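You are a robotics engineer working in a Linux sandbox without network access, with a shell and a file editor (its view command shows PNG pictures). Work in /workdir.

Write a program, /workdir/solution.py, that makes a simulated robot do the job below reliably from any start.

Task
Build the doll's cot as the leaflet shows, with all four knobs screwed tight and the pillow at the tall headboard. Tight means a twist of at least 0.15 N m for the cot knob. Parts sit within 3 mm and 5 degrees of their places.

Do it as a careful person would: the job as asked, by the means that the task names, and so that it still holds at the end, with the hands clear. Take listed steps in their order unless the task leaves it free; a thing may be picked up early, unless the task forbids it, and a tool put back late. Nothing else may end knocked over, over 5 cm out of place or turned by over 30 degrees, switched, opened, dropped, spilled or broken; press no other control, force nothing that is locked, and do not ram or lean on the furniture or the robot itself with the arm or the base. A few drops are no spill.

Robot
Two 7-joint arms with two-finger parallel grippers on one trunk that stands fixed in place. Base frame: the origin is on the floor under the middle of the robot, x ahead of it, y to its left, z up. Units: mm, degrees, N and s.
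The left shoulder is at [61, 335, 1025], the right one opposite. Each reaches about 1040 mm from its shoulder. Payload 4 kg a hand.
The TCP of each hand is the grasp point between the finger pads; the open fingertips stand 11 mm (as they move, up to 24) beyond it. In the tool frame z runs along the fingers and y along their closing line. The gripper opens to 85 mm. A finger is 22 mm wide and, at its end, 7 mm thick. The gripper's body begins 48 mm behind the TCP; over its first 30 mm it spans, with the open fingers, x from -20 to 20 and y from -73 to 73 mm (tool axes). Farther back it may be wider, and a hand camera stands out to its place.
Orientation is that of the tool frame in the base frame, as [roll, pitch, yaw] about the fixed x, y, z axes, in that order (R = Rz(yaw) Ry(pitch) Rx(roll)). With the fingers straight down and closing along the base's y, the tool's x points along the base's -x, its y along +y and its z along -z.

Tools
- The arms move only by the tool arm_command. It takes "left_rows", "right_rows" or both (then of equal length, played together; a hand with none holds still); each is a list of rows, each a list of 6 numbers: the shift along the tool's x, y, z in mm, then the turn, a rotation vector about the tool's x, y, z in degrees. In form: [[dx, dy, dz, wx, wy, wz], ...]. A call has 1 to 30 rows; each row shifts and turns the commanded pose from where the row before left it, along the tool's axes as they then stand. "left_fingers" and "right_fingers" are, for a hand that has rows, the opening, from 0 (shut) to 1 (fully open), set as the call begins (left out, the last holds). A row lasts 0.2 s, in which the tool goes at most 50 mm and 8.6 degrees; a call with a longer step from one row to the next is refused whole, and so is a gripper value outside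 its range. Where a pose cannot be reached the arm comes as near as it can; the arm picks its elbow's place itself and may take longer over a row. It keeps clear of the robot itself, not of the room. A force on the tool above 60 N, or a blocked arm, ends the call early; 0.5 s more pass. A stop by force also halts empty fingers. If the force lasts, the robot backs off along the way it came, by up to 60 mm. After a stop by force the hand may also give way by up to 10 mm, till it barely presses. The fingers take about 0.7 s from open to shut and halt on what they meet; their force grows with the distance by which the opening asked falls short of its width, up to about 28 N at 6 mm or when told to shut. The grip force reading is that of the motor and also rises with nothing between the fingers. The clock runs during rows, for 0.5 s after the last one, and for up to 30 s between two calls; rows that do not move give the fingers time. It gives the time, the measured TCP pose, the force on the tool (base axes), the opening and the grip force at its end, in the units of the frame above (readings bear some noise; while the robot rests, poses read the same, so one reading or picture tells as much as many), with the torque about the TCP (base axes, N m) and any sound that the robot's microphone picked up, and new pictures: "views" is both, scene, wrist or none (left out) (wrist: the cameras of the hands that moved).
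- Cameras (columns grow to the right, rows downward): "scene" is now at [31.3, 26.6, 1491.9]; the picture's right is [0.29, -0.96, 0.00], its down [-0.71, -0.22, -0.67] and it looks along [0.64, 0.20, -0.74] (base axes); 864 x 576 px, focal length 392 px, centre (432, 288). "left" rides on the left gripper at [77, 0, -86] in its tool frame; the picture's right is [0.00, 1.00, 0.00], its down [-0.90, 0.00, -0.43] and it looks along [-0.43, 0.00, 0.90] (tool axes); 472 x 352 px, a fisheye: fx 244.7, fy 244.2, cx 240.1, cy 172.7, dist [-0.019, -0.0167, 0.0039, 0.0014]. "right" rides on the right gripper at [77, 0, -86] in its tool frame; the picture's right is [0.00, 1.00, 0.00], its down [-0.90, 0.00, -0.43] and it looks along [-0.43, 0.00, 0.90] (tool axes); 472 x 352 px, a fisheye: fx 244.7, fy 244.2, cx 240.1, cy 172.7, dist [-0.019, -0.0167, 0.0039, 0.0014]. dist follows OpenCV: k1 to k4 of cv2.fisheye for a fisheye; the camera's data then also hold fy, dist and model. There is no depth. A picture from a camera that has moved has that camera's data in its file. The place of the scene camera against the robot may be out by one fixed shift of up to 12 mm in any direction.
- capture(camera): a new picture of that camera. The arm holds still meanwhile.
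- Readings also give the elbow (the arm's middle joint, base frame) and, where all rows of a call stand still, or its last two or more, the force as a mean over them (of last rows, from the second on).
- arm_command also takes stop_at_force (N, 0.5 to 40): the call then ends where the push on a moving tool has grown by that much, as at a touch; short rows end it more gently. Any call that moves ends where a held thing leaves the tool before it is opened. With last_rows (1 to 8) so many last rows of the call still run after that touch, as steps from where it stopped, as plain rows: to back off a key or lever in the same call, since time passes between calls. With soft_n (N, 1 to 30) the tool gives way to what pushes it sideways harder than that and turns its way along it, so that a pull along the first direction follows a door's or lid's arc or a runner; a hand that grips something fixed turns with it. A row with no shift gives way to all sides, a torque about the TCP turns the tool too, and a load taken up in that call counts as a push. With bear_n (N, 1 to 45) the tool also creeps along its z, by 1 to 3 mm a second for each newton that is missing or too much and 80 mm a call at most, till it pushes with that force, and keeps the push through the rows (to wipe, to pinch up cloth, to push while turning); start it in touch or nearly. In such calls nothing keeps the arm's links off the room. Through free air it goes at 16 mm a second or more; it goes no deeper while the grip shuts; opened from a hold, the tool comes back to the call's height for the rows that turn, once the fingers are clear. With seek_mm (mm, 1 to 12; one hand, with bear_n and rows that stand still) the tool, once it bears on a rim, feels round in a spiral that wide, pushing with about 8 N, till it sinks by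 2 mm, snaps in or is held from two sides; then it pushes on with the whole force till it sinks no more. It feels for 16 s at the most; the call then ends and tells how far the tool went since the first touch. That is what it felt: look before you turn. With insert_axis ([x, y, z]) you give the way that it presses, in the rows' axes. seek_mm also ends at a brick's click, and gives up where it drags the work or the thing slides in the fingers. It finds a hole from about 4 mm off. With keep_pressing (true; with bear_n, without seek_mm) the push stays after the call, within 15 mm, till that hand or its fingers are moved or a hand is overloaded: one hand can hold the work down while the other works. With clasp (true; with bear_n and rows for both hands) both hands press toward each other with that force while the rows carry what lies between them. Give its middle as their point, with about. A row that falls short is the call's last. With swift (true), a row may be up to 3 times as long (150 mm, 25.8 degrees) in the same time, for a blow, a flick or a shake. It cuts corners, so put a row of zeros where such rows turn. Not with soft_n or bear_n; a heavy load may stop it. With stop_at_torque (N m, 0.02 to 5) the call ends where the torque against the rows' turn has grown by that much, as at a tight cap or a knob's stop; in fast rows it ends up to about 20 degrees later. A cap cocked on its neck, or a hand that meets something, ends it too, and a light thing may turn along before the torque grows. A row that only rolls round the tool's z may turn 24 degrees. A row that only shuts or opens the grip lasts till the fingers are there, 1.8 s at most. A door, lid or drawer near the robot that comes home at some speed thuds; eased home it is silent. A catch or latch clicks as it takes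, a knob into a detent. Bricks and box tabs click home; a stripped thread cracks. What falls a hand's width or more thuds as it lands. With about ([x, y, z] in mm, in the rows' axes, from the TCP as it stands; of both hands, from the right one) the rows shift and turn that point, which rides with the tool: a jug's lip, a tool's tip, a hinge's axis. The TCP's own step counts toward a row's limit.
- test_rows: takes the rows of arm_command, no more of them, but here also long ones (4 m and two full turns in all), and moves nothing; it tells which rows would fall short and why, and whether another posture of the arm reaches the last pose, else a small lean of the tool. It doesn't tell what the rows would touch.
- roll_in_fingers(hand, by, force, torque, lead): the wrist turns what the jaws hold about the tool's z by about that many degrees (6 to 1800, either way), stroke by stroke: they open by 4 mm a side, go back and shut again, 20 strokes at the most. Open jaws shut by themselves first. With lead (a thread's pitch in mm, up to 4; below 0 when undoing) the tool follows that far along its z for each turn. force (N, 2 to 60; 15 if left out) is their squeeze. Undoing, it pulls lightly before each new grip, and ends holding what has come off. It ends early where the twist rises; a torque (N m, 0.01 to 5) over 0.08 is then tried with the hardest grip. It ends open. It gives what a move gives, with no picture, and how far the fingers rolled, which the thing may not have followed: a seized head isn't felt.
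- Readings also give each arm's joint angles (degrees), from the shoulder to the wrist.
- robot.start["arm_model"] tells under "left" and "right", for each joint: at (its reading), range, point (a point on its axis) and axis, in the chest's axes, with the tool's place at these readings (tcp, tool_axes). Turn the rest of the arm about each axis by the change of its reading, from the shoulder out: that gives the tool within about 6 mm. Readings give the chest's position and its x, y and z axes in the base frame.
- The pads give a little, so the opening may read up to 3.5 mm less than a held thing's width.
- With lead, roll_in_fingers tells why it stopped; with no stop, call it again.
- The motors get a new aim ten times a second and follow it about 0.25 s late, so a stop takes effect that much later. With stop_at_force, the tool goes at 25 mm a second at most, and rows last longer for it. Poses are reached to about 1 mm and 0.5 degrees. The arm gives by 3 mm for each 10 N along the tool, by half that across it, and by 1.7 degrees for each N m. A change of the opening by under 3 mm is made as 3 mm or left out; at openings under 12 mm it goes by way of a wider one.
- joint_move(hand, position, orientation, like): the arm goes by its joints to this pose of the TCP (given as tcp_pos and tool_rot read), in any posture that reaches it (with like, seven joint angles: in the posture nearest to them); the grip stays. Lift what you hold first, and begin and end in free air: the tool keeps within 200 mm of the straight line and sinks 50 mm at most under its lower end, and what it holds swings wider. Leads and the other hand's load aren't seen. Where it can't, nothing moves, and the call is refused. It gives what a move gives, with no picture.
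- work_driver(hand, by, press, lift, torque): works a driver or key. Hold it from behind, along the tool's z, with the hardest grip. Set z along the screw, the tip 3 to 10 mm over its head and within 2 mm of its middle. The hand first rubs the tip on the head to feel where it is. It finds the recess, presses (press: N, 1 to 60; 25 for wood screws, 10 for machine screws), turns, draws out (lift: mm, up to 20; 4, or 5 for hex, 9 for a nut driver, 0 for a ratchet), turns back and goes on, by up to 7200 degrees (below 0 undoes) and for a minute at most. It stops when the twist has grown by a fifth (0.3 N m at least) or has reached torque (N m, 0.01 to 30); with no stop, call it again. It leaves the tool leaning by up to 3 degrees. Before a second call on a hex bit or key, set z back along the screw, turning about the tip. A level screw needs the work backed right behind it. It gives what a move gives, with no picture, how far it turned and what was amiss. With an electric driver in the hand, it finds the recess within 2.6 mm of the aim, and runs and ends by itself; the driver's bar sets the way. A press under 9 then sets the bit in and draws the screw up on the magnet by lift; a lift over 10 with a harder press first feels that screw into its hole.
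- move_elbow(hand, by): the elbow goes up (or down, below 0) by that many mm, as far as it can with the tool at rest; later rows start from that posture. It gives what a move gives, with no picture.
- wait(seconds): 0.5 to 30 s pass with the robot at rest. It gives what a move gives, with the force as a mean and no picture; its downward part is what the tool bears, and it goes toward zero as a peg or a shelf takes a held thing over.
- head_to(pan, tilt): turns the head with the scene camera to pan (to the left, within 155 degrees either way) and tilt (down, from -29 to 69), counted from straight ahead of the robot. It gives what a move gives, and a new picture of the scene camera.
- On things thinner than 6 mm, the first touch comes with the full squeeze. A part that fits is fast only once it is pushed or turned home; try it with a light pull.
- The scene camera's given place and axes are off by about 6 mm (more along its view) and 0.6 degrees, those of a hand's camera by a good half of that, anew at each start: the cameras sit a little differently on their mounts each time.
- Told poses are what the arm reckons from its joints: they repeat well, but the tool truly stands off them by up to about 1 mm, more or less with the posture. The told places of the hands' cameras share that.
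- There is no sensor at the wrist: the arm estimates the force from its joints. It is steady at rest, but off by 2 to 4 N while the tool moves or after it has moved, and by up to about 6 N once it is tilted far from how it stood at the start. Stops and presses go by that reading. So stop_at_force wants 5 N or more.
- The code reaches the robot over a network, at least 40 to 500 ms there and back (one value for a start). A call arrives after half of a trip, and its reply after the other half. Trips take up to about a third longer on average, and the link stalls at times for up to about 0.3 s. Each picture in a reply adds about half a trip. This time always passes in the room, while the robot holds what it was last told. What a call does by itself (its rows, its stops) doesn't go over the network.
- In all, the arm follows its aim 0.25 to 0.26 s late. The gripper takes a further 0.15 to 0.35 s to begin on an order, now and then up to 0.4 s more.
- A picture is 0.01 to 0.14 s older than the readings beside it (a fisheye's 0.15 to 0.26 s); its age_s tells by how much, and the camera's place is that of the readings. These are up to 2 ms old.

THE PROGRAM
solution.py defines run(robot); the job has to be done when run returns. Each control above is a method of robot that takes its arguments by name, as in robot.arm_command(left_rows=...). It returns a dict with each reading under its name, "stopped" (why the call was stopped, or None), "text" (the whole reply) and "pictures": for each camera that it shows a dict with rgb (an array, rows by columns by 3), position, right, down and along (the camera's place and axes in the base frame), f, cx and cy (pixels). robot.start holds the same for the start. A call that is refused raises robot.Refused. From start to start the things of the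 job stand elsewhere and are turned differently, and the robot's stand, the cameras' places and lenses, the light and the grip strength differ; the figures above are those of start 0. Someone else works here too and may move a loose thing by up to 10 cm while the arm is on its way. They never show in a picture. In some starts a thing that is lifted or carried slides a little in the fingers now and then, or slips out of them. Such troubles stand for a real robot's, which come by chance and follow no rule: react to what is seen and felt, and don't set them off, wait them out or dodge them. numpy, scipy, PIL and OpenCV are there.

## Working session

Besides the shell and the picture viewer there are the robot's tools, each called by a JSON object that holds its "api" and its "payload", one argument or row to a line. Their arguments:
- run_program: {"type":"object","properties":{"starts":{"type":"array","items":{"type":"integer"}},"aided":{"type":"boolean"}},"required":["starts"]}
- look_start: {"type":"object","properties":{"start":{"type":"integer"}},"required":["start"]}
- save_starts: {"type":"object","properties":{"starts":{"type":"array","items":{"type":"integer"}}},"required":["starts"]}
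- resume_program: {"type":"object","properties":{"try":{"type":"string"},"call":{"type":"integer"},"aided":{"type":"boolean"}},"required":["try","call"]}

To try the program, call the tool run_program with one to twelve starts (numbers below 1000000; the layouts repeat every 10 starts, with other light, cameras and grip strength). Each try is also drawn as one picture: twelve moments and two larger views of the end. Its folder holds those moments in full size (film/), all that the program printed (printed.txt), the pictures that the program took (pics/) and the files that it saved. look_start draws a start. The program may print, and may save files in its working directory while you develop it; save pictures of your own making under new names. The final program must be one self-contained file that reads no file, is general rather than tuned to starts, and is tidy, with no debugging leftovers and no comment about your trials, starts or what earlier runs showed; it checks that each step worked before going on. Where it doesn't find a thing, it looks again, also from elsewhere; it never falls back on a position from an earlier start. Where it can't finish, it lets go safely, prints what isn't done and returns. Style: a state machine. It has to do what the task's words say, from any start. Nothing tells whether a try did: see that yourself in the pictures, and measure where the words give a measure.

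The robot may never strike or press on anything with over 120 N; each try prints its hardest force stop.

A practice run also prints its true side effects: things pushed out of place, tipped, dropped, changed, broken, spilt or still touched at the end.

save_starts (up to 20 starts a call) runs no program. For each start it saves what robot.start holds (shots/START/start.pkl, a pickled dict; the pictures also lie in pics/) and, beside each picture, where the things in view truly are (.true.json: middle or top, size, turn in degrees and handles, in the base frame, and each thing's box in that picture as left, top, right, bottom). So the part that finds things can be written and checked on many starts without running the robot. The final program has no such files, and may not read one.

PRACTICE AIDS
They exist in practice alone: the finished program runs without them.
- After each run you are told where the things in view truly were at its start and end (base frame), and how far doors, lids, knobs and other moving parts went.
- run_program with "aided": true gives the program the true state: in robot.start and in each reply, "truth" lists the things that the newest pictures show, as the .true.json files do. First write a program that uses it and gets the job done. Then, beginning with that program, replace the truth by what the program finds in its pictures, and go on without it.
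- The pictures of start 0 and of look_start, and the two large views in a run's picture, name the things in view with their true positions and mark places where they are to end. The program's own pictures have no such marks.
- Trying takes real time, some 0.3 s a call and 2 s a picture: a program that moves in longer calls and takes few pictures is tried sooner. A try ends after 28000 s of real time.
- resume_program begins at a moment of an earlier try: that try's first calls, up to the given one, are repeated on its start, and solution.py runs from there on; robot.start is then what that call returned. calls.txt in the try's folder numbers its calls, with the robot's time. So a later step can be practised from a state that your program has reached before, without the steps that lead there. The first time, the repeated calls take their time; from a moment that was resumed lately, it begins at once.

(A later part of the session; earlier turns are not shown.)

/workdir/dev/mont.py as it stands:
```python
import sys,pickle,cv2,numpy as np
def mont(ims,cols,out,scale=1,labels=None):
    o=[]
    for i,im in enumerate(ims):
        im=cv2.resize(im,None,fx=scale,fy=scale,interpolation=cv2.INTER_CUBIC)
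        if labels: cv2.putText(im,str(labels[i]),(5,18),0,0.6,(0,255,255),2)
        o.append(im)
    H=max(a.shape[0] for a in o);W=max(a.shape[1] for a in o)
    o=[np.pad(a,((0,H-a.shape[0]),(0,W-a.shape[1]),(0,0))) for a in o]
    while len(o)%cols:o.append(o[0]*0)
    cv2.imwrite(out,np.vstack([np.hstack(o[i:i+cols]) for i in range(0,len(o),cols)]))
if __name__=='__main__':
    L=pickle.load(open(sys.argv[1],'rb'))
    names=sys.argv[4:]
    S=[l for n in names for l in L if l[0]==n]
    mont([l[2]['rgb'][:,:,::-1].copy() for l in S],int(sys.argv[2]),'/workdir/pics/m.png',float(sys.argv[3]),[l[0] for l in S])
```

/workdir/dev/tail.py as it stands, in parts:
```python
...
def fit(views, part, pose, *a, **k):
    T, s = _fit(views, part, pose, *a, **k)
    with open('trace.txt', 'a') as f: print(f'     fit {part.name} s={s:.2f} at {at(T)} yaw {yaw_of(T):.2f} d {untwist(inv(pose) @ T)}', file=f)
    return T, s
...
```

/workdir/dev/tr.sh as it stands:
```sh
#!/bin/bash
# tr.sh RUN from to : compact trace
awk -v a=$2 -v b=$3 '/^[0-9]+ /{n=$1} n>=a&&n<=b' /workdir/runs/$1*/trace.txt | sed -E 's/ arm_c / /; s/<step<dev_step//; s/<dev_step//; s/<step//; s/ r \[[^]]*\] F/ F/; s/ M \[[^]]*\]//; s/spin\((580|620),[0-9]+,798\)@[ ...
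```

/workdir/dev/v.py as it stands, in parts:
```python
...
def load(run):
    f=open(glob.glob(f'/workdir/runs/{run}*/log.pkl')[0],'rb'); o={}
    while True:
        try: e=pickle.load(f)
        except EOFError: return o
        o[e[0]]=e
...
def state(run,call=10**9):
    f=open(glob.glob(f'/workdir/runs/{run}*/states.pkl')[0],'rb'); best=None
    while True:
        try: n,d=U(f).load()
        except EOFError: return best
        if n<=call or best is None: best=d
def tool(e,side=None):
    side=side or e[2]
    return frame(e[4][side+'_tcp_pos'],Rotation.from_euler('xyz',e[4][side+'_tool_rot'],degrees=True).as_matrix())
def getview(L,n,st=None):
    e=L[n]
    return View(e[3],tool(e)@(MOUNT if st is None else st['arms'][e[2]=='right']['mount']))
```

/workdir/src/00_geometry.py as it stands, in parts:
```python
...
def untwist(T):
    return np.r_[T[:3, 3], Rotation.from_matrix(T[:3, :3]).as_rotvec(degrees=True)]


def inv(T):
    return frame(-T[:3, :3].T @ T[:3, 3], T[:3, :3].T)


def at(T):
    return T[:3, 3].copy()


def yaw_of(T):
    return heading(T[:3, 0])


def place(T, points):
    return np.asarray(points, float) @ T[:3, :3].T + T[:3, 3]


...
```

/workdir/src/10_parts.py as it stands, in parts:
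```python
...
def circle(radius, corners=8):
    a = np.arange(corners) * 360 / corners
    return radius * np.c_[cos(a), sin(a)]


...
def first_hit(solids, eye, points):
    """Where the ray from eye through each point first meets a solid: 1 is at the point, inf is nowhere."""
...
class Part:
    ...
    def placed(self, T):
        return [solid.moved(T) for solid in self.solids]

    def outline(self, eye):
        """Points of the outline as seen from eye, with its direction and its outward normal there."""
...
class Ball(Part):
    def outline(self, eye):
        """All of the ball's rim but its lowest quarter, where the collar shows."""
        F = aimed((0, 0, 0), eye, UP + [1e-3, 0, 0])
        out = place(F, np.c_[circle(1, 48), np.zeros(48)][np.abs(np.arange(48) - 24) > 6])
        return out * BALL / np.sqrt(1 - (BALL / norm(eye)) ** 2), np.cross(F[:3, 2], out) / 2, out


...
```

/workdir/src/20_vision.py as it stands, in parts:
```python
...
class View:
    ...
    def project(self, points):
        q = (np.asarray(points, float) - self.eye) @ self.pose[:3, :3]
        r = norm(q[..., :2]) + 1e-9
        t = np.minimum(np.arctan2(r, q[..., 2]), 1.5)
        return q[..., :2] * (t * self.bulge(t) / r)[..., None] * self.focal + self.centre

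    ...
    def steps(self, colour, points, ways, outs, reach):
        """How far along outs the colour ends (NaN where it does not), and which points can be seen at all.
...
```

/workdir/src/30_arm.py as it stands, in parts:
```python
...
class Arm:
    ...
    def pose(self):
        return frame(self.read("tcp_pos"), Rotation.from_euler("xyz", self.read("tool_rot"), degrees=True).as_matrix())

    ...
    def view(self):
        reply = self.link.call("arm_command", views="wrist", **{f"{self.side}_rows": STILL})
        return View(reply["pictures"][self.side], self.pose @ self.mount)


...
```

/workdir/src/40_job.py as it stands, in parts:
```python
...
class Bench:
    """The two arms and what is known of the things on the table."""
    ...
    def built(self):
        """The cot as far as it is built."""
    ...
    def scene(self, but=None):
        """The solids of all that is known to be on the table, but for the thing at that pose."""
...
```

```bash
cd /workdir && dev/tr.sh 020 536 567 230 | cut -c1-230; echo ...; dev/tr.sh 020 654 672 230; echo ...; dev/tr.sh 020 818 830 230
```

```text
536 1168.9 l move<take<fetch<fetch_knob  p [656.4, 69.2, 799.1] F [-0.2, -1.0, 0.3] op 24.8 38.6 j [17, 61, -18, 54, 17, 67, 58]  
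  ## == choose
  ## == set_knob
537 1174.3 l move<travel<hover<plug<set_knob  p [685.3, 360.0, 920.7] F [-0.7, -2.4, 0.2] op 24.8 39.3 j [-6, 50, -7, 53, 6, 78, 0]  
538 1175.3 l view<hover<plug<set_knob {'views': 'wrist'} p [685.3, 359.9, 920.7] F [-0.6, -2.1, 0.9] op 24.8 38.8 j [-6, 50, -7, 53, 6, 78, 0]  
     truth base(619,265,764)@-90.0/0 head(620,143,828)@-90.0/0 foot(618,387,820)@90.0/0 spin(553,336,814)@-90.0/0 spin(553,240,814)@-90.0/0 spin(685,337,814)@-90.0/0 spin(685,241,814)@-90.0/0 spin(553,289,814)@-90.0/0 spin(554,192
     fit cot s=0.56 at [618.14 264.42 771.97] yaw 90.42 d [-0.39  0.76  0.    0.    0.    0.15]
539 1177.8 l move<travel<look<find_cot<check_cot<hover<plug  p [615.2, 264.4, 1067.7] F [0.3, -0.5, 0.3] op 24.8 38.1 j [3, 36, -8, 52, 4, 92, -9]  
540 1178.8 l view<look<find_cot<check_cot<hover<plug<set_knob {'views': 'wrist'} p [615.3, 264.7, 1067.4] F [0.3, -0.5, 0.3] op 24.8 39.2 j [3, 36, -8, 52, 4, 92, -9]  
     truth base(619,265,764)@-90.0/0 head(620,143,828)@-90.0/0 foot(618,387,820)@90.0/0 spin(553,336,814)@-90.0/0 spin(553,240,814)@-90.0/0 spin(685,337,814)@-90.0/0 spin(685,241,814)@-90.0/0 spin(553,289,814)@-90.0/0 spin(554,192
     fit cot s=0.34 at [618.88 244.11 771.97] yaw 90.16 d [5.29 7.01 0.   0.   0.   0.16]
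     fit cot s=0.33 at [618.88 244.04 771.97] yaw 90.15 d [ 5.22 -1.99  0.    0.    0.    0.15]
     fit cot s=0.33 at [618.88 244.05 771.97] yaw 90.15 d [  5.24 -10.98   0.     0.     0.     0.15]
     fit cot s=0.76 at [618.68 265.07 771.97] yaw 90.26 d [14.26  7.22  0.    0.    0.    0.26]
     fit cot s=0.76 at [618.68 265.07 771.97] yaw 90.26 d [14.26 -1.78  0.    0.    0.    0.26]
     fit cot s=0.76 at [618.68 265.08 771.97] yaw 90.26 d [ 14.26 -10.78   0.     0.     0.     0.26]
     fit cot s=0.76 at [618.68 265.07 771.97] yaw 90.26 d [2.26 7.22 0.   0.   0.   0.26]
     fit cot s=0.76 at [618.68 265.07 771.97] yaw 90.26 d [ 2.26 -1.78  0.    0.    0.    0.26]
     fit cot s=0.76 at [618.68 265.07 771.97] yaw 90.26 d [  2.26 -10.78   0.     0.     0.     0.26]
     fit cot s=0.76 at [618.68 265.08 771.97] yaw 90.26 d [-9.74  7.22  0.    0.    0.    0.26]
     fit cot s=0.76 at [618.68 265.07 771.97] yaw 90.26 d [-9.74 -1.78  0.    0.    0.    0.26]
     fit cot s=0.76 at [618.68 265.07 771.97] yaw 90.26 d [ -9.74 -10.78   0.     0.     0.     0.26]
     fit cot s=0.36 at [618.68 282.04 771.97] yaw 90.41 d [-4.78  7.22  0.    0.    0.    0.41]
     fit cot s=0.36 at [618.68 282.04 771.97] yaw 90.41 d [-4.77 -1.78  0.    0.    0.    0.41]
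     fit cot s=0.76 at [618.68 265.08 771.97] yaw 90.27 d [-21.74 -10.78   0.     0.     0.     0.27]
     fit cot s=0.76 at [618.68 265.07 771.97] yaw 90.26 d [0.26 0.22 0.   0.   0.   0.  ]
541 1182.8 l move<travel<hover<plug<set_knob  p [683.5, 359.6, 920.2] F [0.3, -1.3, -1.0] op 24.8 38.4 j [-5, 50, -6, 53, 5, 78, 0]  
542 1183.7 l view<hover<plug<set_knob {'views': 'wrist'} p [683.7, 359.5, 920.6] F [0.3, -1.3, 0.1] op 24.8 39.3 j [-5, 50, -6, 53, 5, 78, 0]  
     truth base(619,265,764)@-90.0/0 head(620,143,828)@-90.0/0 foot(618,387,820)@90.0/0 spin(553,336,814)@-90.0/0 spin(553,240,814)@-90.0/0 spin(685,337,814)@-90.0/0 spin(685,241,814)@-90.0/0 spin(553,289,814)@-90.0/0 spin(554,192
     fit cot s=0.62 at [618.38 264.37 771.97] yaw 90.37 d [-0.71  0.3   0.    0.    0.    0.11]
543 1185.0 l move<settle<plug<set_knob  p [683.7, 358.1, 918.8] F [0.0, -1.3, 0.9] op 24.8 39.1 j [-5, 49, -6, 54, 5, 76, 0]  
544 1188.4 l slide<feel<plug<set_knob {'stop_at_force': 7} p [684.3, 358.2, 900.8] F [-0.3, -1.8, 3.2] op 24.8 38.8 j [-5, 50, -6, 56, 5, 74, 0] stopped in row 13 (left hand): the force on the tool changed by as much as was asked;
  ## knob slid 0.1
545 1189.3 l view<plug<set_knob {'views': 'wrist'} p [684.4, 358.2, 900.8] F [-0.2, -1.8, 2.6] op 24.8 38.6 j [-5, 50, -6, 56, 5, 74, 0]  
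     truth base(619,265,764)@-90.0/0 head(620,143,828)@-90.0/0 foot(618,387,820)@90.0/0 spin(553,336,814)@-90.0/0 spin(553,240,814)@-90.0/0 spin(685,337,814)@-90.0/0 spin(685,241,814)@-90.0/0 spin(553,289,814)@-90.0/0 spin(554,192
     fit knob s=0.92 at [685.   358.2  887.97] yaw 0.40 d [0.47 0.   0.   0.   0.   0.  ]
  ## knob in hand [0.47 0.   0.   0.   0.   0.  ] 0.92
     fit cot s=0.59 at [618.72 263.99 771.97] yaw 90.19 d [-0.38 -0.34  0.    0.    0.   -0.18]
546 1191.9 l move<travel<look<find_cot<check_cot<plug<set_knob  p [614.2, 265.2, 1068.4] F [-0.5, -2.0, 0.7] op 24.8 39.0 j [4, 36, -7, 52, 4, 92, -9]  
547 1192.8 l view<look<find_cot<check_cot<plug<set_knob {'views': 'wrist'} p [614.3, 265.3, 1068.0] F [-0.6, -2.0, 0.7] op 24.8 38.6 j [4, 36, -7, 52, 4, 92, -9]  
     truth base(619,265,764)@-90.0/0 head(620,143,828)@-90.0/0 foot(618,387,820)@90.0/0 spin(553,336,814)@-90.0/0 spin(553,240,814)@-90.0/0 spin(685,337,814)@-90.0/0 spin(685,241,814)@-90.0/0 spin(553,289,814)@-90.0/0 spin(554,192
     fit cot s=0.78 at [618.49 264.95 771.97] yaw 90.44 d [24.58  8.89  0.    0.    0.    0.44]
     fit cot s=0.35 at [618.69 245.62 771.97] yaw 90.40 d [ 5.25 -0.31  0.    0.    0.    0.4 ]
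     fit cot s=0.36 at [618.67 249.86 771.97] yaw 90.39 d [ 9.5  -9.28  0.    0.    0.    0.39]
     fit cot s=0.80 at [618.5  264.97 771.97] yaw 90.44 d [12.6   8.89  0.    0.    0.    0.44]
     fit cot s=0.80 at [618.5  264.97 771.97] yaw 90.45 d [12.6  -0.11  0.    0.    0.    0.45]
     fit cot s=0.80 at [618.5  264.97 771.97] yaw 90.44 d [12.6  -9.11  0.    0.    0.    0.44]
     fit cot s=0.80 at [618.5  264.97 771.97] yaw 90.44 d [0.6  8.89 0.   0.   0.   0.44]
     fit cot s=0.80 at [618.5  264.97 771.97] yaw 90.44 d [ 0.6  -0.11  0.    0.    0.    0.44]
     fit cot s=0.80 at [618.5  264.97 771.97] yaw 90.44 d [ 0.6  -9.11  0.    0.    0.    0.44]
     fit cot s=0.80 at [618.5  264.97 771.97] yaw 90.44 d [-11.4    8.89   0.     0.     0.     0.44]
     fit cot s=0.80 at [618.5  264.97 771.97] yaw 90.45 d [-11.4   -0.11   0.     0.     0.     0.45]
     fit cot s=0.80 at [618.5  264.97 771.97] yaw 90.44 d [-11.4   -9.11   0.     0.     0.     0.44]
     fit cot s=0.40 at [618.37 282.1  771.97] yaw 90.58 d [-6.27  9.01  0.    0.    0.    0.58]
     fit cot s=0.40 at [618.37 282.1  771.97] yaw 90.58 d [-6.27  0.01  0.    0.    0.    0.58]
     fit cot s=0.40 at [618.37 282.1  771.97] yaw 90.58 d [-6.26 -8.99  0.    0.    0.    0.58]
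     fit cot s=0.80 at [618.5  264.97 771.97] yaw 90.44 d [ 0.6  -0.12  0.    0.    0.    0.07]
548 1196.7 l move<travel<hover<plug<set_knob  p [683.5, 359.6, 921.0] F [-0.2, -0.5, 1.9] op 24.8 38.9 j [-5, 49, -5, 54, 4, 77, 0]  
549 1197.7 l view<hover<plug<set_knob {'views': 'wrist'} p [683.0, 359.2, 920.4] F [0.0, -1.6, 1.1] op 24.8 38.6 j [-5, 49, -5, 54, 4, 77, 0]  
     truth base(619,265,764)@-90.0/0 head(620,143,828)@-90.0/0 foot(618,387,820)@90.0/0 spin(553,336,814)@-90.0/0 spin(553,240,814)@-90.0/0 spin(685,337,814)@-90.0/0 spin(685,241,814)@-90.0/0 spin(553,289,814)@-90.0/0 spin(554,192
     fit cot s=0.60 at [618.63 264.19 771.97] yaw 90.33 d [-0.78 -0.13  0.    0.    0.   -0.11]
550 1199.0 l move<settle<plug<set_knob  p [684.1, 359.4, 919.1] F [0.4, -0.9, 1.0] op 24.8 38.5 j [-5, 49, -5, 54, 4, 77, 0]  
551 1200.1 l move<settle<plug<set_knob  p [683.1, 358.2, 919.6] F [-1.1, -0.9, 1.0] op 24.8 38.5 j [-5, 49, -5, 54, 4, 77, 0]  
552 1203.7 l slide<feel<plug<set_knob {'stop_at_force': 7} p [684.0, 358.2, 900.8] F [-0.1, -2.3, 0.1] op 24.8 38.6 j [-5, 50, -5, 56, 4, 74, 0] stopped in row 14 (left hand): the force on the tool changed by as much as was asked;
  ## knob slid 0.0
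553 1204.6 l view<plug<set_knob {'views': 'wrist'} p [684.0, 358.4, 900.8] F [-0.1, -2.4, 0.0] op 24.8 38.8 j [-5, 50, -5, 56, 4, 74, 0]  
     truth base(619,265,764)@-90.0/0 head(620,143,828)@-90.0/0 foot(618,387,820)@90.0/0 spin(553,337,814)@-90.0/0 spin(553,241,814)@-90.0/0 spin(685,337,814)@-90.0/0 spin(685,241,814)@-90.0/0 spin(553,289,814)@-90.0/0 spin(554,192
     fit knob s=0.92 at [684.72 358.41 887.97] yaw 0.40 d [ 0.16 -0.    0.    0.    0.    0.  ]
  ## knob in hand [ 0.16 -0.    0.    0.    0.    0.  ] 0.92
     fit cot s=0.63 at [618.91 263.88 771.97] yaw 90.25 d [-0.32 -0.27  0.    0.    0.   -0.08]
554 1206.3 l move<plug<set_knob  p [683.0, 386.5, 911.9] F [-0.6, -1.6, 0.8] op 24.8 38.2 j [-7, 50, -5, 54, 4, 76, 3]  
555 1207.5 l move<settle<plug<set_knob  p [683.1, 386.3, 912.3] F [-0.6, -1.6, 0.8] op 24.8 39.0 j [-7, 50, -5, 54, 4, 76, 3]  
556 1208.6 l move<settle<plug<set_knob  p [683.8, 386.6, 912.8] F [-0.3, -2.2, 0.1] op 24.8 39.2 j [-7, 50, -5, 53, 4, 77, 3]  
557 1209.7 l move<settle<plug<set_knob  p [683.9, 386.4, 912.8] F [0.3, -2.2, 0.5] op 24.8 39.0 j [-7, 50, -5, 54, 4, 76, 3]  
558 1210.8 l move<settle<plug<set_knob  p [683.8, 386.3, 912.5] F [-0.9, -1.5, 0.1] op 24.8 38.5 j [-7, 50, -5, 54, 4, 76, 3]  
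559 1212.0 l move<settle<plug<set_knob  p [683.8, 386.0, 911.9] F [-1.6, -3.1, -0.1] op 24.8 39.2 j [-7, 50, -5, 54, 4, 77, 3]  
560 1214.6 l slide<feel<plug<set_knob {'stop_at_force': 8} p [684.1, 386.1, 906.6] F [-0.5, -1.2, 0.2] op 24.8 38.6 j [-7, 50, -5, 54, 4, 76, 3] stopped in row 10 (left hand): the force on the tool changed by as much as was asked;
  ## high [ 0.4 -0.1  0.1]
561 1215.8 l roll<set_knob  p [683.9, 386.1, 906.4] F [1.6, -1.7, 2.8] op 24.8 39.0 j [-16, 53, -28, 54, 22, 78, 23]  
562 1217.1 l grip<let_go<set_knob {'fingers': 0.4117647058823529} p [683.4, 385.8, 905.3] F [-0.1, -0.7, 0.8] op 35.5 0.1 j [-16, 53, -28, 54, 22, 78, 23]  
563 1218.0 l move<set_knob  p [683.5, 385.1, 935.5] F [0.3, -1.7, -0.4] op 35.2 0.2 j [-15, 52, -28, 50, 22, 82, 24]  
  ## == choose
  ## == screw
564 1220.4 l move<travel<hover<knob_height<screw  p [664.3, 386.0, 948.4] F [1.9, -1.0, 0.2] op 35.5 0.1 j [-14, 47, -21, 56, 16, 80, -4]  
565 1221.3 l view<hover<knob_height<screw {'views': 'wrist'} p [664.3, 386.1, 948.3] F [1.9, -1.0, 0.3] op 35.5 0.0 j [-14, 47, -21, 56, 16, 80, -4]  
     truth base(619,265,764)@-90.0/0 head(620,143,828)@-90.0/0 foot(618,386,820)@90.0/0 spin(553,336,814)@-90.0/0 spin(553,240,814)@-90.0/0 spin(685,337,814)@-90.0/0 spin(685,241,814)@-90.0/0 spin(553,289,814)@-90.0/0 spin(554,192
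     fit cot s=0.64 at [617.51 264.6  771.97] yaw 90.65 d [0.73 1.39 0.   0.   0.   0.4 ]
     fit knob s=0.91 at [682.12 387.34 889.71] yaw 90.65 d [ 0.    0.   -1.11  0.    0.    0.  ]
  ## knob high 1.7 0.91
566 1223.0 l move<screw  p [682.5, 387.4, 934.9] F [-0.6, -2.7, 0.3] op 35.5 0.1 j [-11, 49, -14, 52, 11, 79, -31]  
567 1224.1 l move<settle<screw  p [682.2, 387.7, 935.9] F [-0.5, -1.6, -0.2] op 35.5 0.2 j [-11, 50, -14, 51, 11, 80, -30]  
...
654 1589.0 l move<screw  p [682.8, 386.7, 935.4] F [-0.1, -2.6, -0.7] op 35.5 0.0 j [-2, 49, 8, 52, -6, 80, -22]  
655 1591.4 l move<travel<hover<knob_height<screw  p [661.8, 387.4, 948.7] F [0.2, -1.2, 0.8] op 36.0 0.2 j [-5, 45, 1, 57, -1, 78, 6]  
656 1592.3 l view<hover<knob_height<screw {'views': 'wrist'} p [661.8, 387.3, 948.5] F [0.2, -1.2, 0.8] op 36.0 0.0 j [-5, 45, 1, 57, -1, 78, 6]  
     truth base(619,265,764)@-90.0/0 head(620,143,828)@-90.0/0 foot(618,387,820)@90.0/0 spin(553,337,814)@-90.0/0 spin(553,241,814)@-90.0/0 spin(685,337,814)@-90.0/0 spin(685,241,814)@-90.0/0 spin(552,289,814)@-90.0/0 spin(554,192
     fit cot s=0.61 at [617.01 264.86 771.97] yaw 90.82 d [0.26 0.49 0.   0.   0.   0.16]
     fit knob s=1.00 at [681.27 387.78 883.98] yaw 90.82 d [ 0.    0.   -6.84  0.    0.    0.  ]
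  ## knob high -4.0 1.0
  ## == choose
  ## == fetch_knob
657 1593.5 l move<travel<take<fetch<fetch_knob  p [661.8, 387.3, 948.6] F [0.2, -1.2, 0.8] op 36.0 0.0 j [-5, 45, 1, 57, -1, 78, 6]  
658 1597.1 l move<travel<take<fetch<fetch_knob {'fingers': 0.49411764705882355} p [636.1, -49.5, 823.7] F [-0.3, -1.9, 1.1] op 42.0 0.0 j [32, 66, -4, 36, 4, 78, -5]  
659 1598.0 l view<take<fetch<fetch_knob {'views': 'wrist'} p [635.0, -49.5, 822.5] F [-1.2, -1.1, 0.7] op 42.0 0.1 j [32, 66, -4, 37, 4, 78, -5]  
     truth base(619,265,764)@-90.0/0 head(620,143,828)@-90.0/0 foot(618,387,820)@90.0/0 spin(553,337,814)@-90.0/0 spin(553,241,814)@-90.0/0 spin(685,337,814)@-90.0/0 spin(685,241,814)@-90.0/0 spin(552,289,814)@-90.0/0 spin(554,192
     fit knob s=1.00 at [634.41 -49.69 755.97] yaw 0.00 d [-1.07  0.1   0.    0.    0.    0.  ]
660 1599.2 l move<take<fetch<fetch_knob  p [635.8, -50.5, 798.4] F [-0.6, -1.4, 1.1] op 42.0 0.1 j [32, 67, -4, 39, 4, 74, -5]  
661 1600.3 l move<settle<take<fetch<fetch_knob  p [633.9, -48.9, 794.9] F [-1.2, -1.8, 0.1] op 41.5 0.0 j [32, 66, -4, 40, 4, 73, -5]  
662 1601.4 l move<settle<take<fetch<fetch_knob  p [634.0, -49.1, 794.8] F [-0.8, -1.6, -0.3] op 42.0 0.1 j [32, 67, -4, 38, 4, 75, -5]  
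663 1602.6 l move<settle<take<fetch<fetch_knob  p [633.5, -49.8, 795.8] F [0.6, -1.5, -0.6] op 41.5 0.0 j [32, 67, -4, 39, 4, 74, -5]  
664 1603.7 l move<settle<take<fetch<fetch_knob  p [634.8, -49.7, 797.3] F [0.3, -0.7, 0.1] op 42.0 0.1 j [32, 67, -4, 39, 4, 75, -5]  
665 1604.8 l move<settle<take<fetch<fetch_knob  p [634.7, -49.7, 797.2] F [-0.1, -2.1, -0.5] op 42.0 0.1 j [32, 67, -4, 39, 4, 75, -5]  
666 1607.1 l slide<feel<take<fetch<fetch_knob {'stop_at_force': 9} p [634.5, -49.7, 767.2] F [-0.1, -3.2, -0.1] op 41.5 0.0 j [32, 69, -4, 40, 4, 71, -5]  
667 1608.3 l move<settle<take<fetch<fetch_knob  p [634.5, -49.4, 768.3] F [-0.7, -2.2, -0.4] op 42.0 0.1 j [32, 69, -4, 40, 4, 71, -5]  
668 1610.3 l grip<take<fetch<fetch_knob {'fingers': 0.0} p [634.5, -49.4, 768.2] F [-0.5, -2.3, 0.2] op 24.5 39.4 j [32, 68, -4, 41, 4, 71, -5]  
669 1611.6 l move<take<fetch<fetch_knob  p [633.6, -50.1, 798.2] F [0.9, -1.1, -0.9] op 24.5 38.0 j [32, 66, -4, 39, 4, 74, -5]  
  ## == choose
  ## == set_knob
670 1614.3 l move<travel<hover<plug<set_knob  p [633.1, -49.0, 981.9] F [0.9, -0.5, 0.6] op 24.5 39.1 j [33, 68, -3, 1, 3, 110, -4]  {'left hand out of reach, approached as far as the arm can': 'row 5 (row 5: joint 4 at its end (1
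  ## TROUBLE the left hand did not get there
  ## == recover
671 1615.8 l recover  p [633.2, -49.0, 982.0] F [0.8, -0.6, 0.8] op 24.5 39.4 j [33, 68, -3, 1, 3, 110, -4]  
672 1617.3 r recover  p [440.0, -329.5, 1080.4] F [-1.4, -2.0, -1.2] op 0.0 27.7 j [2, 10, 3, 90, 0, 81, 1]  
...
818 2080.4 l move<take<fetch<fetch_knob  p [559.3, 8.9, 797.9] F [0.4, -0.3, -1.3] op 24.5 38.8 j [27, 53, -11, 71, 11, 57, -10]  
  ## == choose
  ## == set_knob
819 2084.5 l move<travel<hover<plug<set_knob  p [686.7, 171.9, 920.4] F [1.1, -2.1, -0.5] op 24.5 38.7 j [12, 53, -7, 46, 5, 81, -17]  
820 2085.4 l view<hover<plug<set_knob {'views': 'wrist'} p [686.0, 171.8, 920.2] F [0.6, -1.1, -0.8] op 24.5 38.6 j [12, 53, -7, 46, 5, 81, -17]  
     truth base(618,265,764)@-89.0/0 head(620,143,828)@-90.0/0 foot(617,387,820)@91.0/0 spin(552,336,814)@-90.0/0 spin(553,240,814)@-90.0/0 spin(684,337,814)@-89.0/0 spin(685,241,814)@-90.0/0 spin(552,288,814)@-90.0/0 spin(554,192
     fit cot s=0.55 at [617.68 264.57 771.97] yaw 90.82 d [-0.43  0.27  0.    0.    0.   -0.08]
821 2087.9 l move<travel<look<find_cot<check_cot<hover<plug  p [614.1, 264.7, 1067.6] F [1.2, -1.2, 0.0] op 24.5 38.7 j [4, 36, -7, 52, 4, 92, -9]  
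822 2088.9 l view<look<find_cot<check_cot<hover<plug<set_knob {'views': 'wrist'} p [614.2, 264.7, 1067.8] F [1.3, -1.2, 0.2] op 24.5 39.3 j [3, 36, -7, 52, 4, 92, -9]  
     truth base(618,265,764)@-89.0/0 head(620,143,828)@-90.0/0 foot(617,387,820)@91.0/0 spin(552,336,814)@-90.0/0 spin(553,240,814)@-90.0/0 spin(684,337,814)@-89.0/0 spin(685,241,814)@-90.0/0 spin(552,288,814)@-90.0/0 spin(554,192
     fit cot s=0.36 at [618.17 252.91 771.97] yaw 90.55 d [13.91  8.78  0.    0.    0.    0.55]
     fit cot s=0.30 at [618.38 235.79 771.97] yaw 90.55 d [-3.21 -0.43  0.    0.    0.    0.55]
     fit cot s=0.31 at [618.36 236.33 771.97] yaw 90.55 d [-2.67 -9.41  0.    0.    0.    0.55]
     fit cot s=0.77 at [617.97 265.04 771.97] yaw 90.71 d [14.04  8.98  0.    0.    0.    0.71]
     fit cot s=0.77 at [617.97 265.04 771.97] yaw 90.71 d [14.04 -0.02  0.    0.    0.    0.71]
     fit cot s=0.77 at [617.97 265.04 771.97] yaw 90.71 d [14.04 -9.02  0.    0.    0.    0.71]
     fit cot s=0.77 at [617.97 265.04 771.97] yaw 90.71 d [2.04 8.98 0.   0.   0.   0.71]
     fit cot s=0.77 at [617.97 265.04 771.97] yaw 90.71 d [ 2.04 -0.02  0.    0.    0.    0.71]
     fit cot s=0.77 at [617.97 265.04 771.97] yaw 90.71 d [ 2.04 -9.02  0.    0.    0.    0.71]
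     fit cot s=0.77 at [617.97 265.04 771.97] yaw 90.71 d [-9.96  8.98  0.    0.    0.    0.71]
     fit cot s=0.77 at [617.97 265.04 771.97] yaw 90.71 d [-9.96 -0.02  0.    0.    0.    0.71]
     fit cot s=0.77 at [617.97 265.04 771.97] yaw 90.71 d [-9.96 -9.02  0.    0.    0.    0.71]
     fit cot s=0.40 at [617.9  282.29 771.97] yaw 90.64 d [-4.71  9.05  0.    0.    0.    0.64]
     fit cot s=0.41 at [617.89 282.29 771.97] yaw 90.64 d [-4.71  0.05  0.    0.    0.    0.64]
     fit cot s=0.41 at [617.89 282.29 771.97] yaw 90.65 d [-4.71 -8.94  0.    0.    0.    0.65]
     fit cot s=0.77 at [617.97 265.04 771.97] yaw 90.71 d [ 0.04 -0.02  0.    0.    0.   -0.19]
823 2092.7 l move<travel<hover<plug<set_knob  p [685.5, 171.3, 920.5] F [0.5, -1.7, 0.3] op 24.5 38.6 j [12, 53, -6, 47, 5, 80, -17]  
824 2093.6 l view<hover<plug<set_knob {'views': 'wrist'} p [685.4, 171.3, 920.2] F [0.6, -1.8, -0.3] op 24.5 38.8 j [12, 53, -6, 47, 5, 81, -17]  
     truth base(618,265,764)@-89.0/0 head(620,143,828)@-90.0/0 foot(617,387,820)@91.0/0 spin(552,336,814)@-90.0/0 spin(553,240,814)@-90.0/0 spin(684,337,814)@-89.0/0 spin(685,241,814)@-90.0/0 spin(552,288,814)@-90.0/0 spin(554,192
     fit cot s=0.50 at [617.6  264.4  771.97] yaw 90.76 d [-0.64  0.38  0.    0.    0.    0.05]
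825 2096.2 l move<travel<look<find_cot<check_cot<hover<plug  p [614.3, 265.6, 1067.9] F [1.1, -0.3, 0.7] op 24.5 39.1 j [3, 36, -8, 52, 5, 92, -9]  
826 2097.1 l view<look<find_cot<check_cot<hover<plug<set_knob {'views': 'wrist'} p [614.3, 265.5, 1067.9] F [1.1, -0.2, 0.6] op 24.5 39.3 j [3, 36, -8, 52, 5, 92, -9]  
     truth base(618,265,764)@-89.0/0 head(620,143,828)@-90.0/0 foot(617,387,820)@91.0/0 spin(552,336,814)@-90.0/0 spin(553,240,814)@-90.0/0 spin(684,337,814)@-89.0/0 spin(685,241,814)@-90.0/0 spin(552,288,814)@-90.0/0 spin(554,192
     fit cot s=0.34 at [618.39 248.77 771.97] yaw 90.57 d [9.73 8.59 0.   0.   0.   0.57]
     fit cot s=0.33 at [618.38 248.34 771.97] yaw 90.57 d [ 9.3  -0.41  0.    0.    0.    0.57]
     fit cot s=0.33 at [618.38 248.42 771.97] yaw 90.57 d [ 9.38 -9.41  0.    0.    0.    0.57]
     fit cot s=0.76 at [618.07 264.97 771.97] yaw 90.78 d [13.93  8.9   0.    0.    0.    0.78]
     fit cot s=0.76 at [618.07 264.97 771.97] yaw 90.78 d [13.93 -0.1   0.    0.    0.    0.78]
     fit cot s=0.76 at [618.07 264.97 771.97] yaw 90.78 d [13.93 -9.1   0.    0.    0.    0.78]
     fit cot s=0.76 at [618.07 264.97 771.97] yaw 90.78 d [1.93 8.91 0.   0.   0.   0.78]
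     fit cot s=0.76 at [618.07 264.97 771.97] yaw 90.78 d [ 1.93 -0.09  0.    0.    0.    0.78]
     fit cot s=0.76 at [618.07 264.97 771.97] yaw 90.78 d [ 1.93 -9.09  0.    0.    0.    0.78]
     fit cot s=0.76 at [618.07 264.97 771.97] yaw 90.78 d [-10.07   8.91   0.     0.     0.     0.78]
     fit cot s=0.76 at [618.07 264.97 771.97] yaw 90.78 d [-10.07  -0.09   0.     0.     0.     0.78]
     fit cot s=0.76 at [618.07 264.97 771.97] yaw 90.78 d [-10.07  -9.09   0.     0.     0.     0.78]
     fit cot s=0.40 at [617.97 282.12 771.97] yaw 90.79 d [-4.92  9.    0.    0.    0.    0.79]
     fit cot s=0.40 at [617.97 282.12 771.97] yaw 90.79 d [-4.92 -0.    0.    0.    0.    0.79]
     fit cot s=0.40 at [617.97 282.13 771.97] yaw 90.79 d [-4.91 -9.    0.    0.    0.    0.79]
     fit cot s=0.76 at [618.07 264.97 771.97] yaw 90.78 d [-0.07 -0.09  0.    0.    0.    0.07]
827 2101.0 l move<travel<hover<plug<set_knob  p [685.1, 171.7, 921.4] F [0.1, -1.9, -0.3] op 24.5 38.6 j [12, 53, -7, 47, 5, 80, -18]  
828 2101.9 l view<hover<plug<set_knob {'views': 'wrist'} p [685.0, 171.5, 920.9] F [-1.3, -1.5, -1.4] op 24.5 39.3 j [12, 53, -7, 47, 5, 81, -18]  
     truth base(618,265,764)@-89.0/0 head(620,143,828)@-90.0/0 foot(617,387,820)@91.0/0 spin(552,336,814)@-90.0/0 spin(553,240,814)@-90.0/0 spin(684,337,814)@-89.0/0 spin(685,241,814)@-90.0/0 spin(552,288,814)@-90.0/0 spin(554,192
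     fit cot s=0.45 at [617.35 264.31 771.97] yaw 90.61 d [-0.65  0.73  0.    0.    0.   -0.17]
829 2104.4 l move<travel<look<find_cot<check_cot<hover<plug  p [614.5, 265.1, 1067.6] F [1.1, -2.3, -1.3] op 24.5 39.0 j [3, 36, -7, 52, 5, 92, -9]  
830 2105.3 l view<look<find_cot<check_cot<hover<plug<set_knob {'views': 'wrist'} p [614.7, 265.0, 1067.3] F [1.1, -2.3, -1.3] op 24.5 38.7 j [3, 36, -7, 52, 5, 92, -9]  
     truth base(618,265,764)@-89.0/0 head(620,143,828)@-90.0/0 foot(617,387,820)@91.0/0 spin(552,336,814)@-90.0/0 spin(553,240,814)@-90.0/0 spin(684,337,814)@-89.0/0 spin(685,241,814)@-90.0/0 spin(552,288,814)@-90.0/0 spin(554,192
     fit cot s=0.36 at [618.53 219.7  771.97] yaw 90.75 d [-17.27   8.54   0.     0.     0.     0.75]
     fit cot s=0.29 at [618.23 241.16 771.97] yaw 90.61 d [ 4.19 -0.16  0.    0.    0.    0.61]
     fit cot s=0.30 at [618.17 246.8  771.97] yaw 90.64 d [ 9.83 -9.11  0.    0.    0.    0.64]
     fit cot s=0.79 at [617.85 265.01 771.97] yaw 90.84 d [16.04  9.21  0.    0.    0.    0.84]
     fit cot s=0.79 at [617.85 265.02 771.97] yaw 90.84 d [16.05  0.21  0.    0.    0.    0.84]
     fit cot s=0.79 at [617.85 265.01 771.97] yaw 90.84 d [16.04 -8.79  0.    0.    0.    0.84]
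     fit cot s=0.79 at [617.85 265.02 771.97] yaw 90.84 d [4.05 9.21 0.   0.   0.   0.84]
     fit cot s=0.79 at [617.85 265.01 771.97] yaw 90.84 d [4.04 0.21 0.   0.   0.   0.84]
     fit cot s=0.79 at [617.85 265.02 771.97] yaw 90.84 d [ 4.05 -8.79  0.    0.    0.    0.84]
     fit cot s=0.79 at [617.85 265.01 771.97] yaw 90.84 d [-7.96  9.21  0.    0.    0.    0.84]
     fit cot s=0.79 at [617.85 265.01 771.97] yaw 90.84 d [-7.96  0.21  0.    0.    0.    0.84]
     fit cot s=0.79 at [617.85 265.02 771.97] yaw 90.84 d [-7.95 -8.79  0.    0.    0.    0.84]
     fit cot s=0.39 at [617.75 282.13 771.97] yaw 90.80 d [-2.84  9.31  0.    0.    0.    0.8 ]
     fit cot s=0.39 at [617.75 282.13 771.97] yaw 90.80 d [-2.84  0.31  0.    0.    0.    0.8 ]
     fit cot s=0.39 at [617.75 282.13 771.97] yaw 90.80 d [-2.84 -8.69  0.    0.    0.    0.8 ]
     fit cot s=0.79 at [617.85 265.02 771.97] yaw 90.84 d [0.05 0.21 0.   0.   0.   0.06]
```

```bash
cd /workdir && cat > dev/t22.py <<'E'
from v import *
import sys
run=sys.argv[1]; L=load(run)
class R: start={}
def resid(view,part,pose,around,S=2,reach=3):
    im=cv2.resize(np.ascontiguousarray(view.rgb[:,:,::-1]),None,fx=S,fy=S,interpolation=cv2.INTER_CUBIC)
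    Rm,eye=pose[:3,:3],place(inv(pose),view.eye)
    p,way,out=part.outline(eye)
    shown=np.ones(len(p),bool)
    for side in (-2,2): shown&=first_hit(around,view.eye,place(pose,p+side*out))>0.98
    p,way,out=p[shown],way[shown],out[shown]
    gap,clear=view.steps(part.colour,place(pose,p),way@Rm.T,out@Rm.T,reach)
    for q,o,g,c in zip(p,out,gap,clear):
        u=view.project(place(pose,q)); x,y=np.int32(np.round((u+.5)*S-.5))
        if not c: continue
        if np.isnan(g): cv2.circle(im,(int(x),int(y)),2,(0,0,255),-1)
        else:
            u2=view.project(place(pose,q+o*g*8)); x2,y2=np.int32(np.round((u2+.5)*S-.5))
            cv2.line(im,(int(x),int(y)),(int(x2),int(y2)),(255,0,0) if abs(g)<1.2 else (0,160,255),1); cv2.circle(im,(int(x),int(y)),1,(255,0,0),-1)
    for u in view.project(place(pose,part.holes)) if len(part.holes) else []:
        x,y=np.int32(np.round((u+.5)*S-.5)); cv2.circle(im,(int(x),int(y)),2,(0,255,255),-1)
    return im
ims=[]
for n in map(int,sys.argv[2:]):
    st=state(run,n); job=Bench(R()); job.__dict__.update({k:v for k,v in st.items() if k!='arms'})
    v=getview(L,n,st); a=st['arms'][L[n][2]=='right']
    around=job.scene(but=job.cot)+(a['load'].placed(tool(L[n])@a['held']) if a['load'] else [])
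    T,s=fit([v],job.built(),job.cot,around=around)
    T6,s6=fit([v],job.built(),T,range(6),around=around)
    print(n,at(T),round(yaw_of(T),2),round(s,2),'6dof',untwist(inv(T)@T6),round(s6,2))
    ims.append(resid(v,job.built(),T,around)[:560])
while len(ims)%2: ims.append(ims[0]*0)
cv2.imwrite('/workdir/pics/m.png',np.vstack([np.hstack(ims[i:i+2]) for i in range(0,len(ims),2)]))
E
cd dev && python t22.py 020 538 656 820 828
```

```text
538 [618.14 264.42 771.97] 90.42 0.56 6dof [-0.05  0.6  -0.86  0.12  0.22  0.26] 0.58
656 [617.01 264.74 771.97] 90.79 0.61 6dof [-0.2   0.26 -1.31  0.11  0.66  0.09] 0.6
820 [617.68 264.57 771.97] 90.82 0.55 6dof [ 0.02  0.09 -0.55 -0.29 -0.08 -0.05] 0.56
828 [617.35 264.31 771.97] 90.61 0.45 6dof [ 0.18  0.6  -1.17  0.02 -0.37 -0.28] 0.45
```

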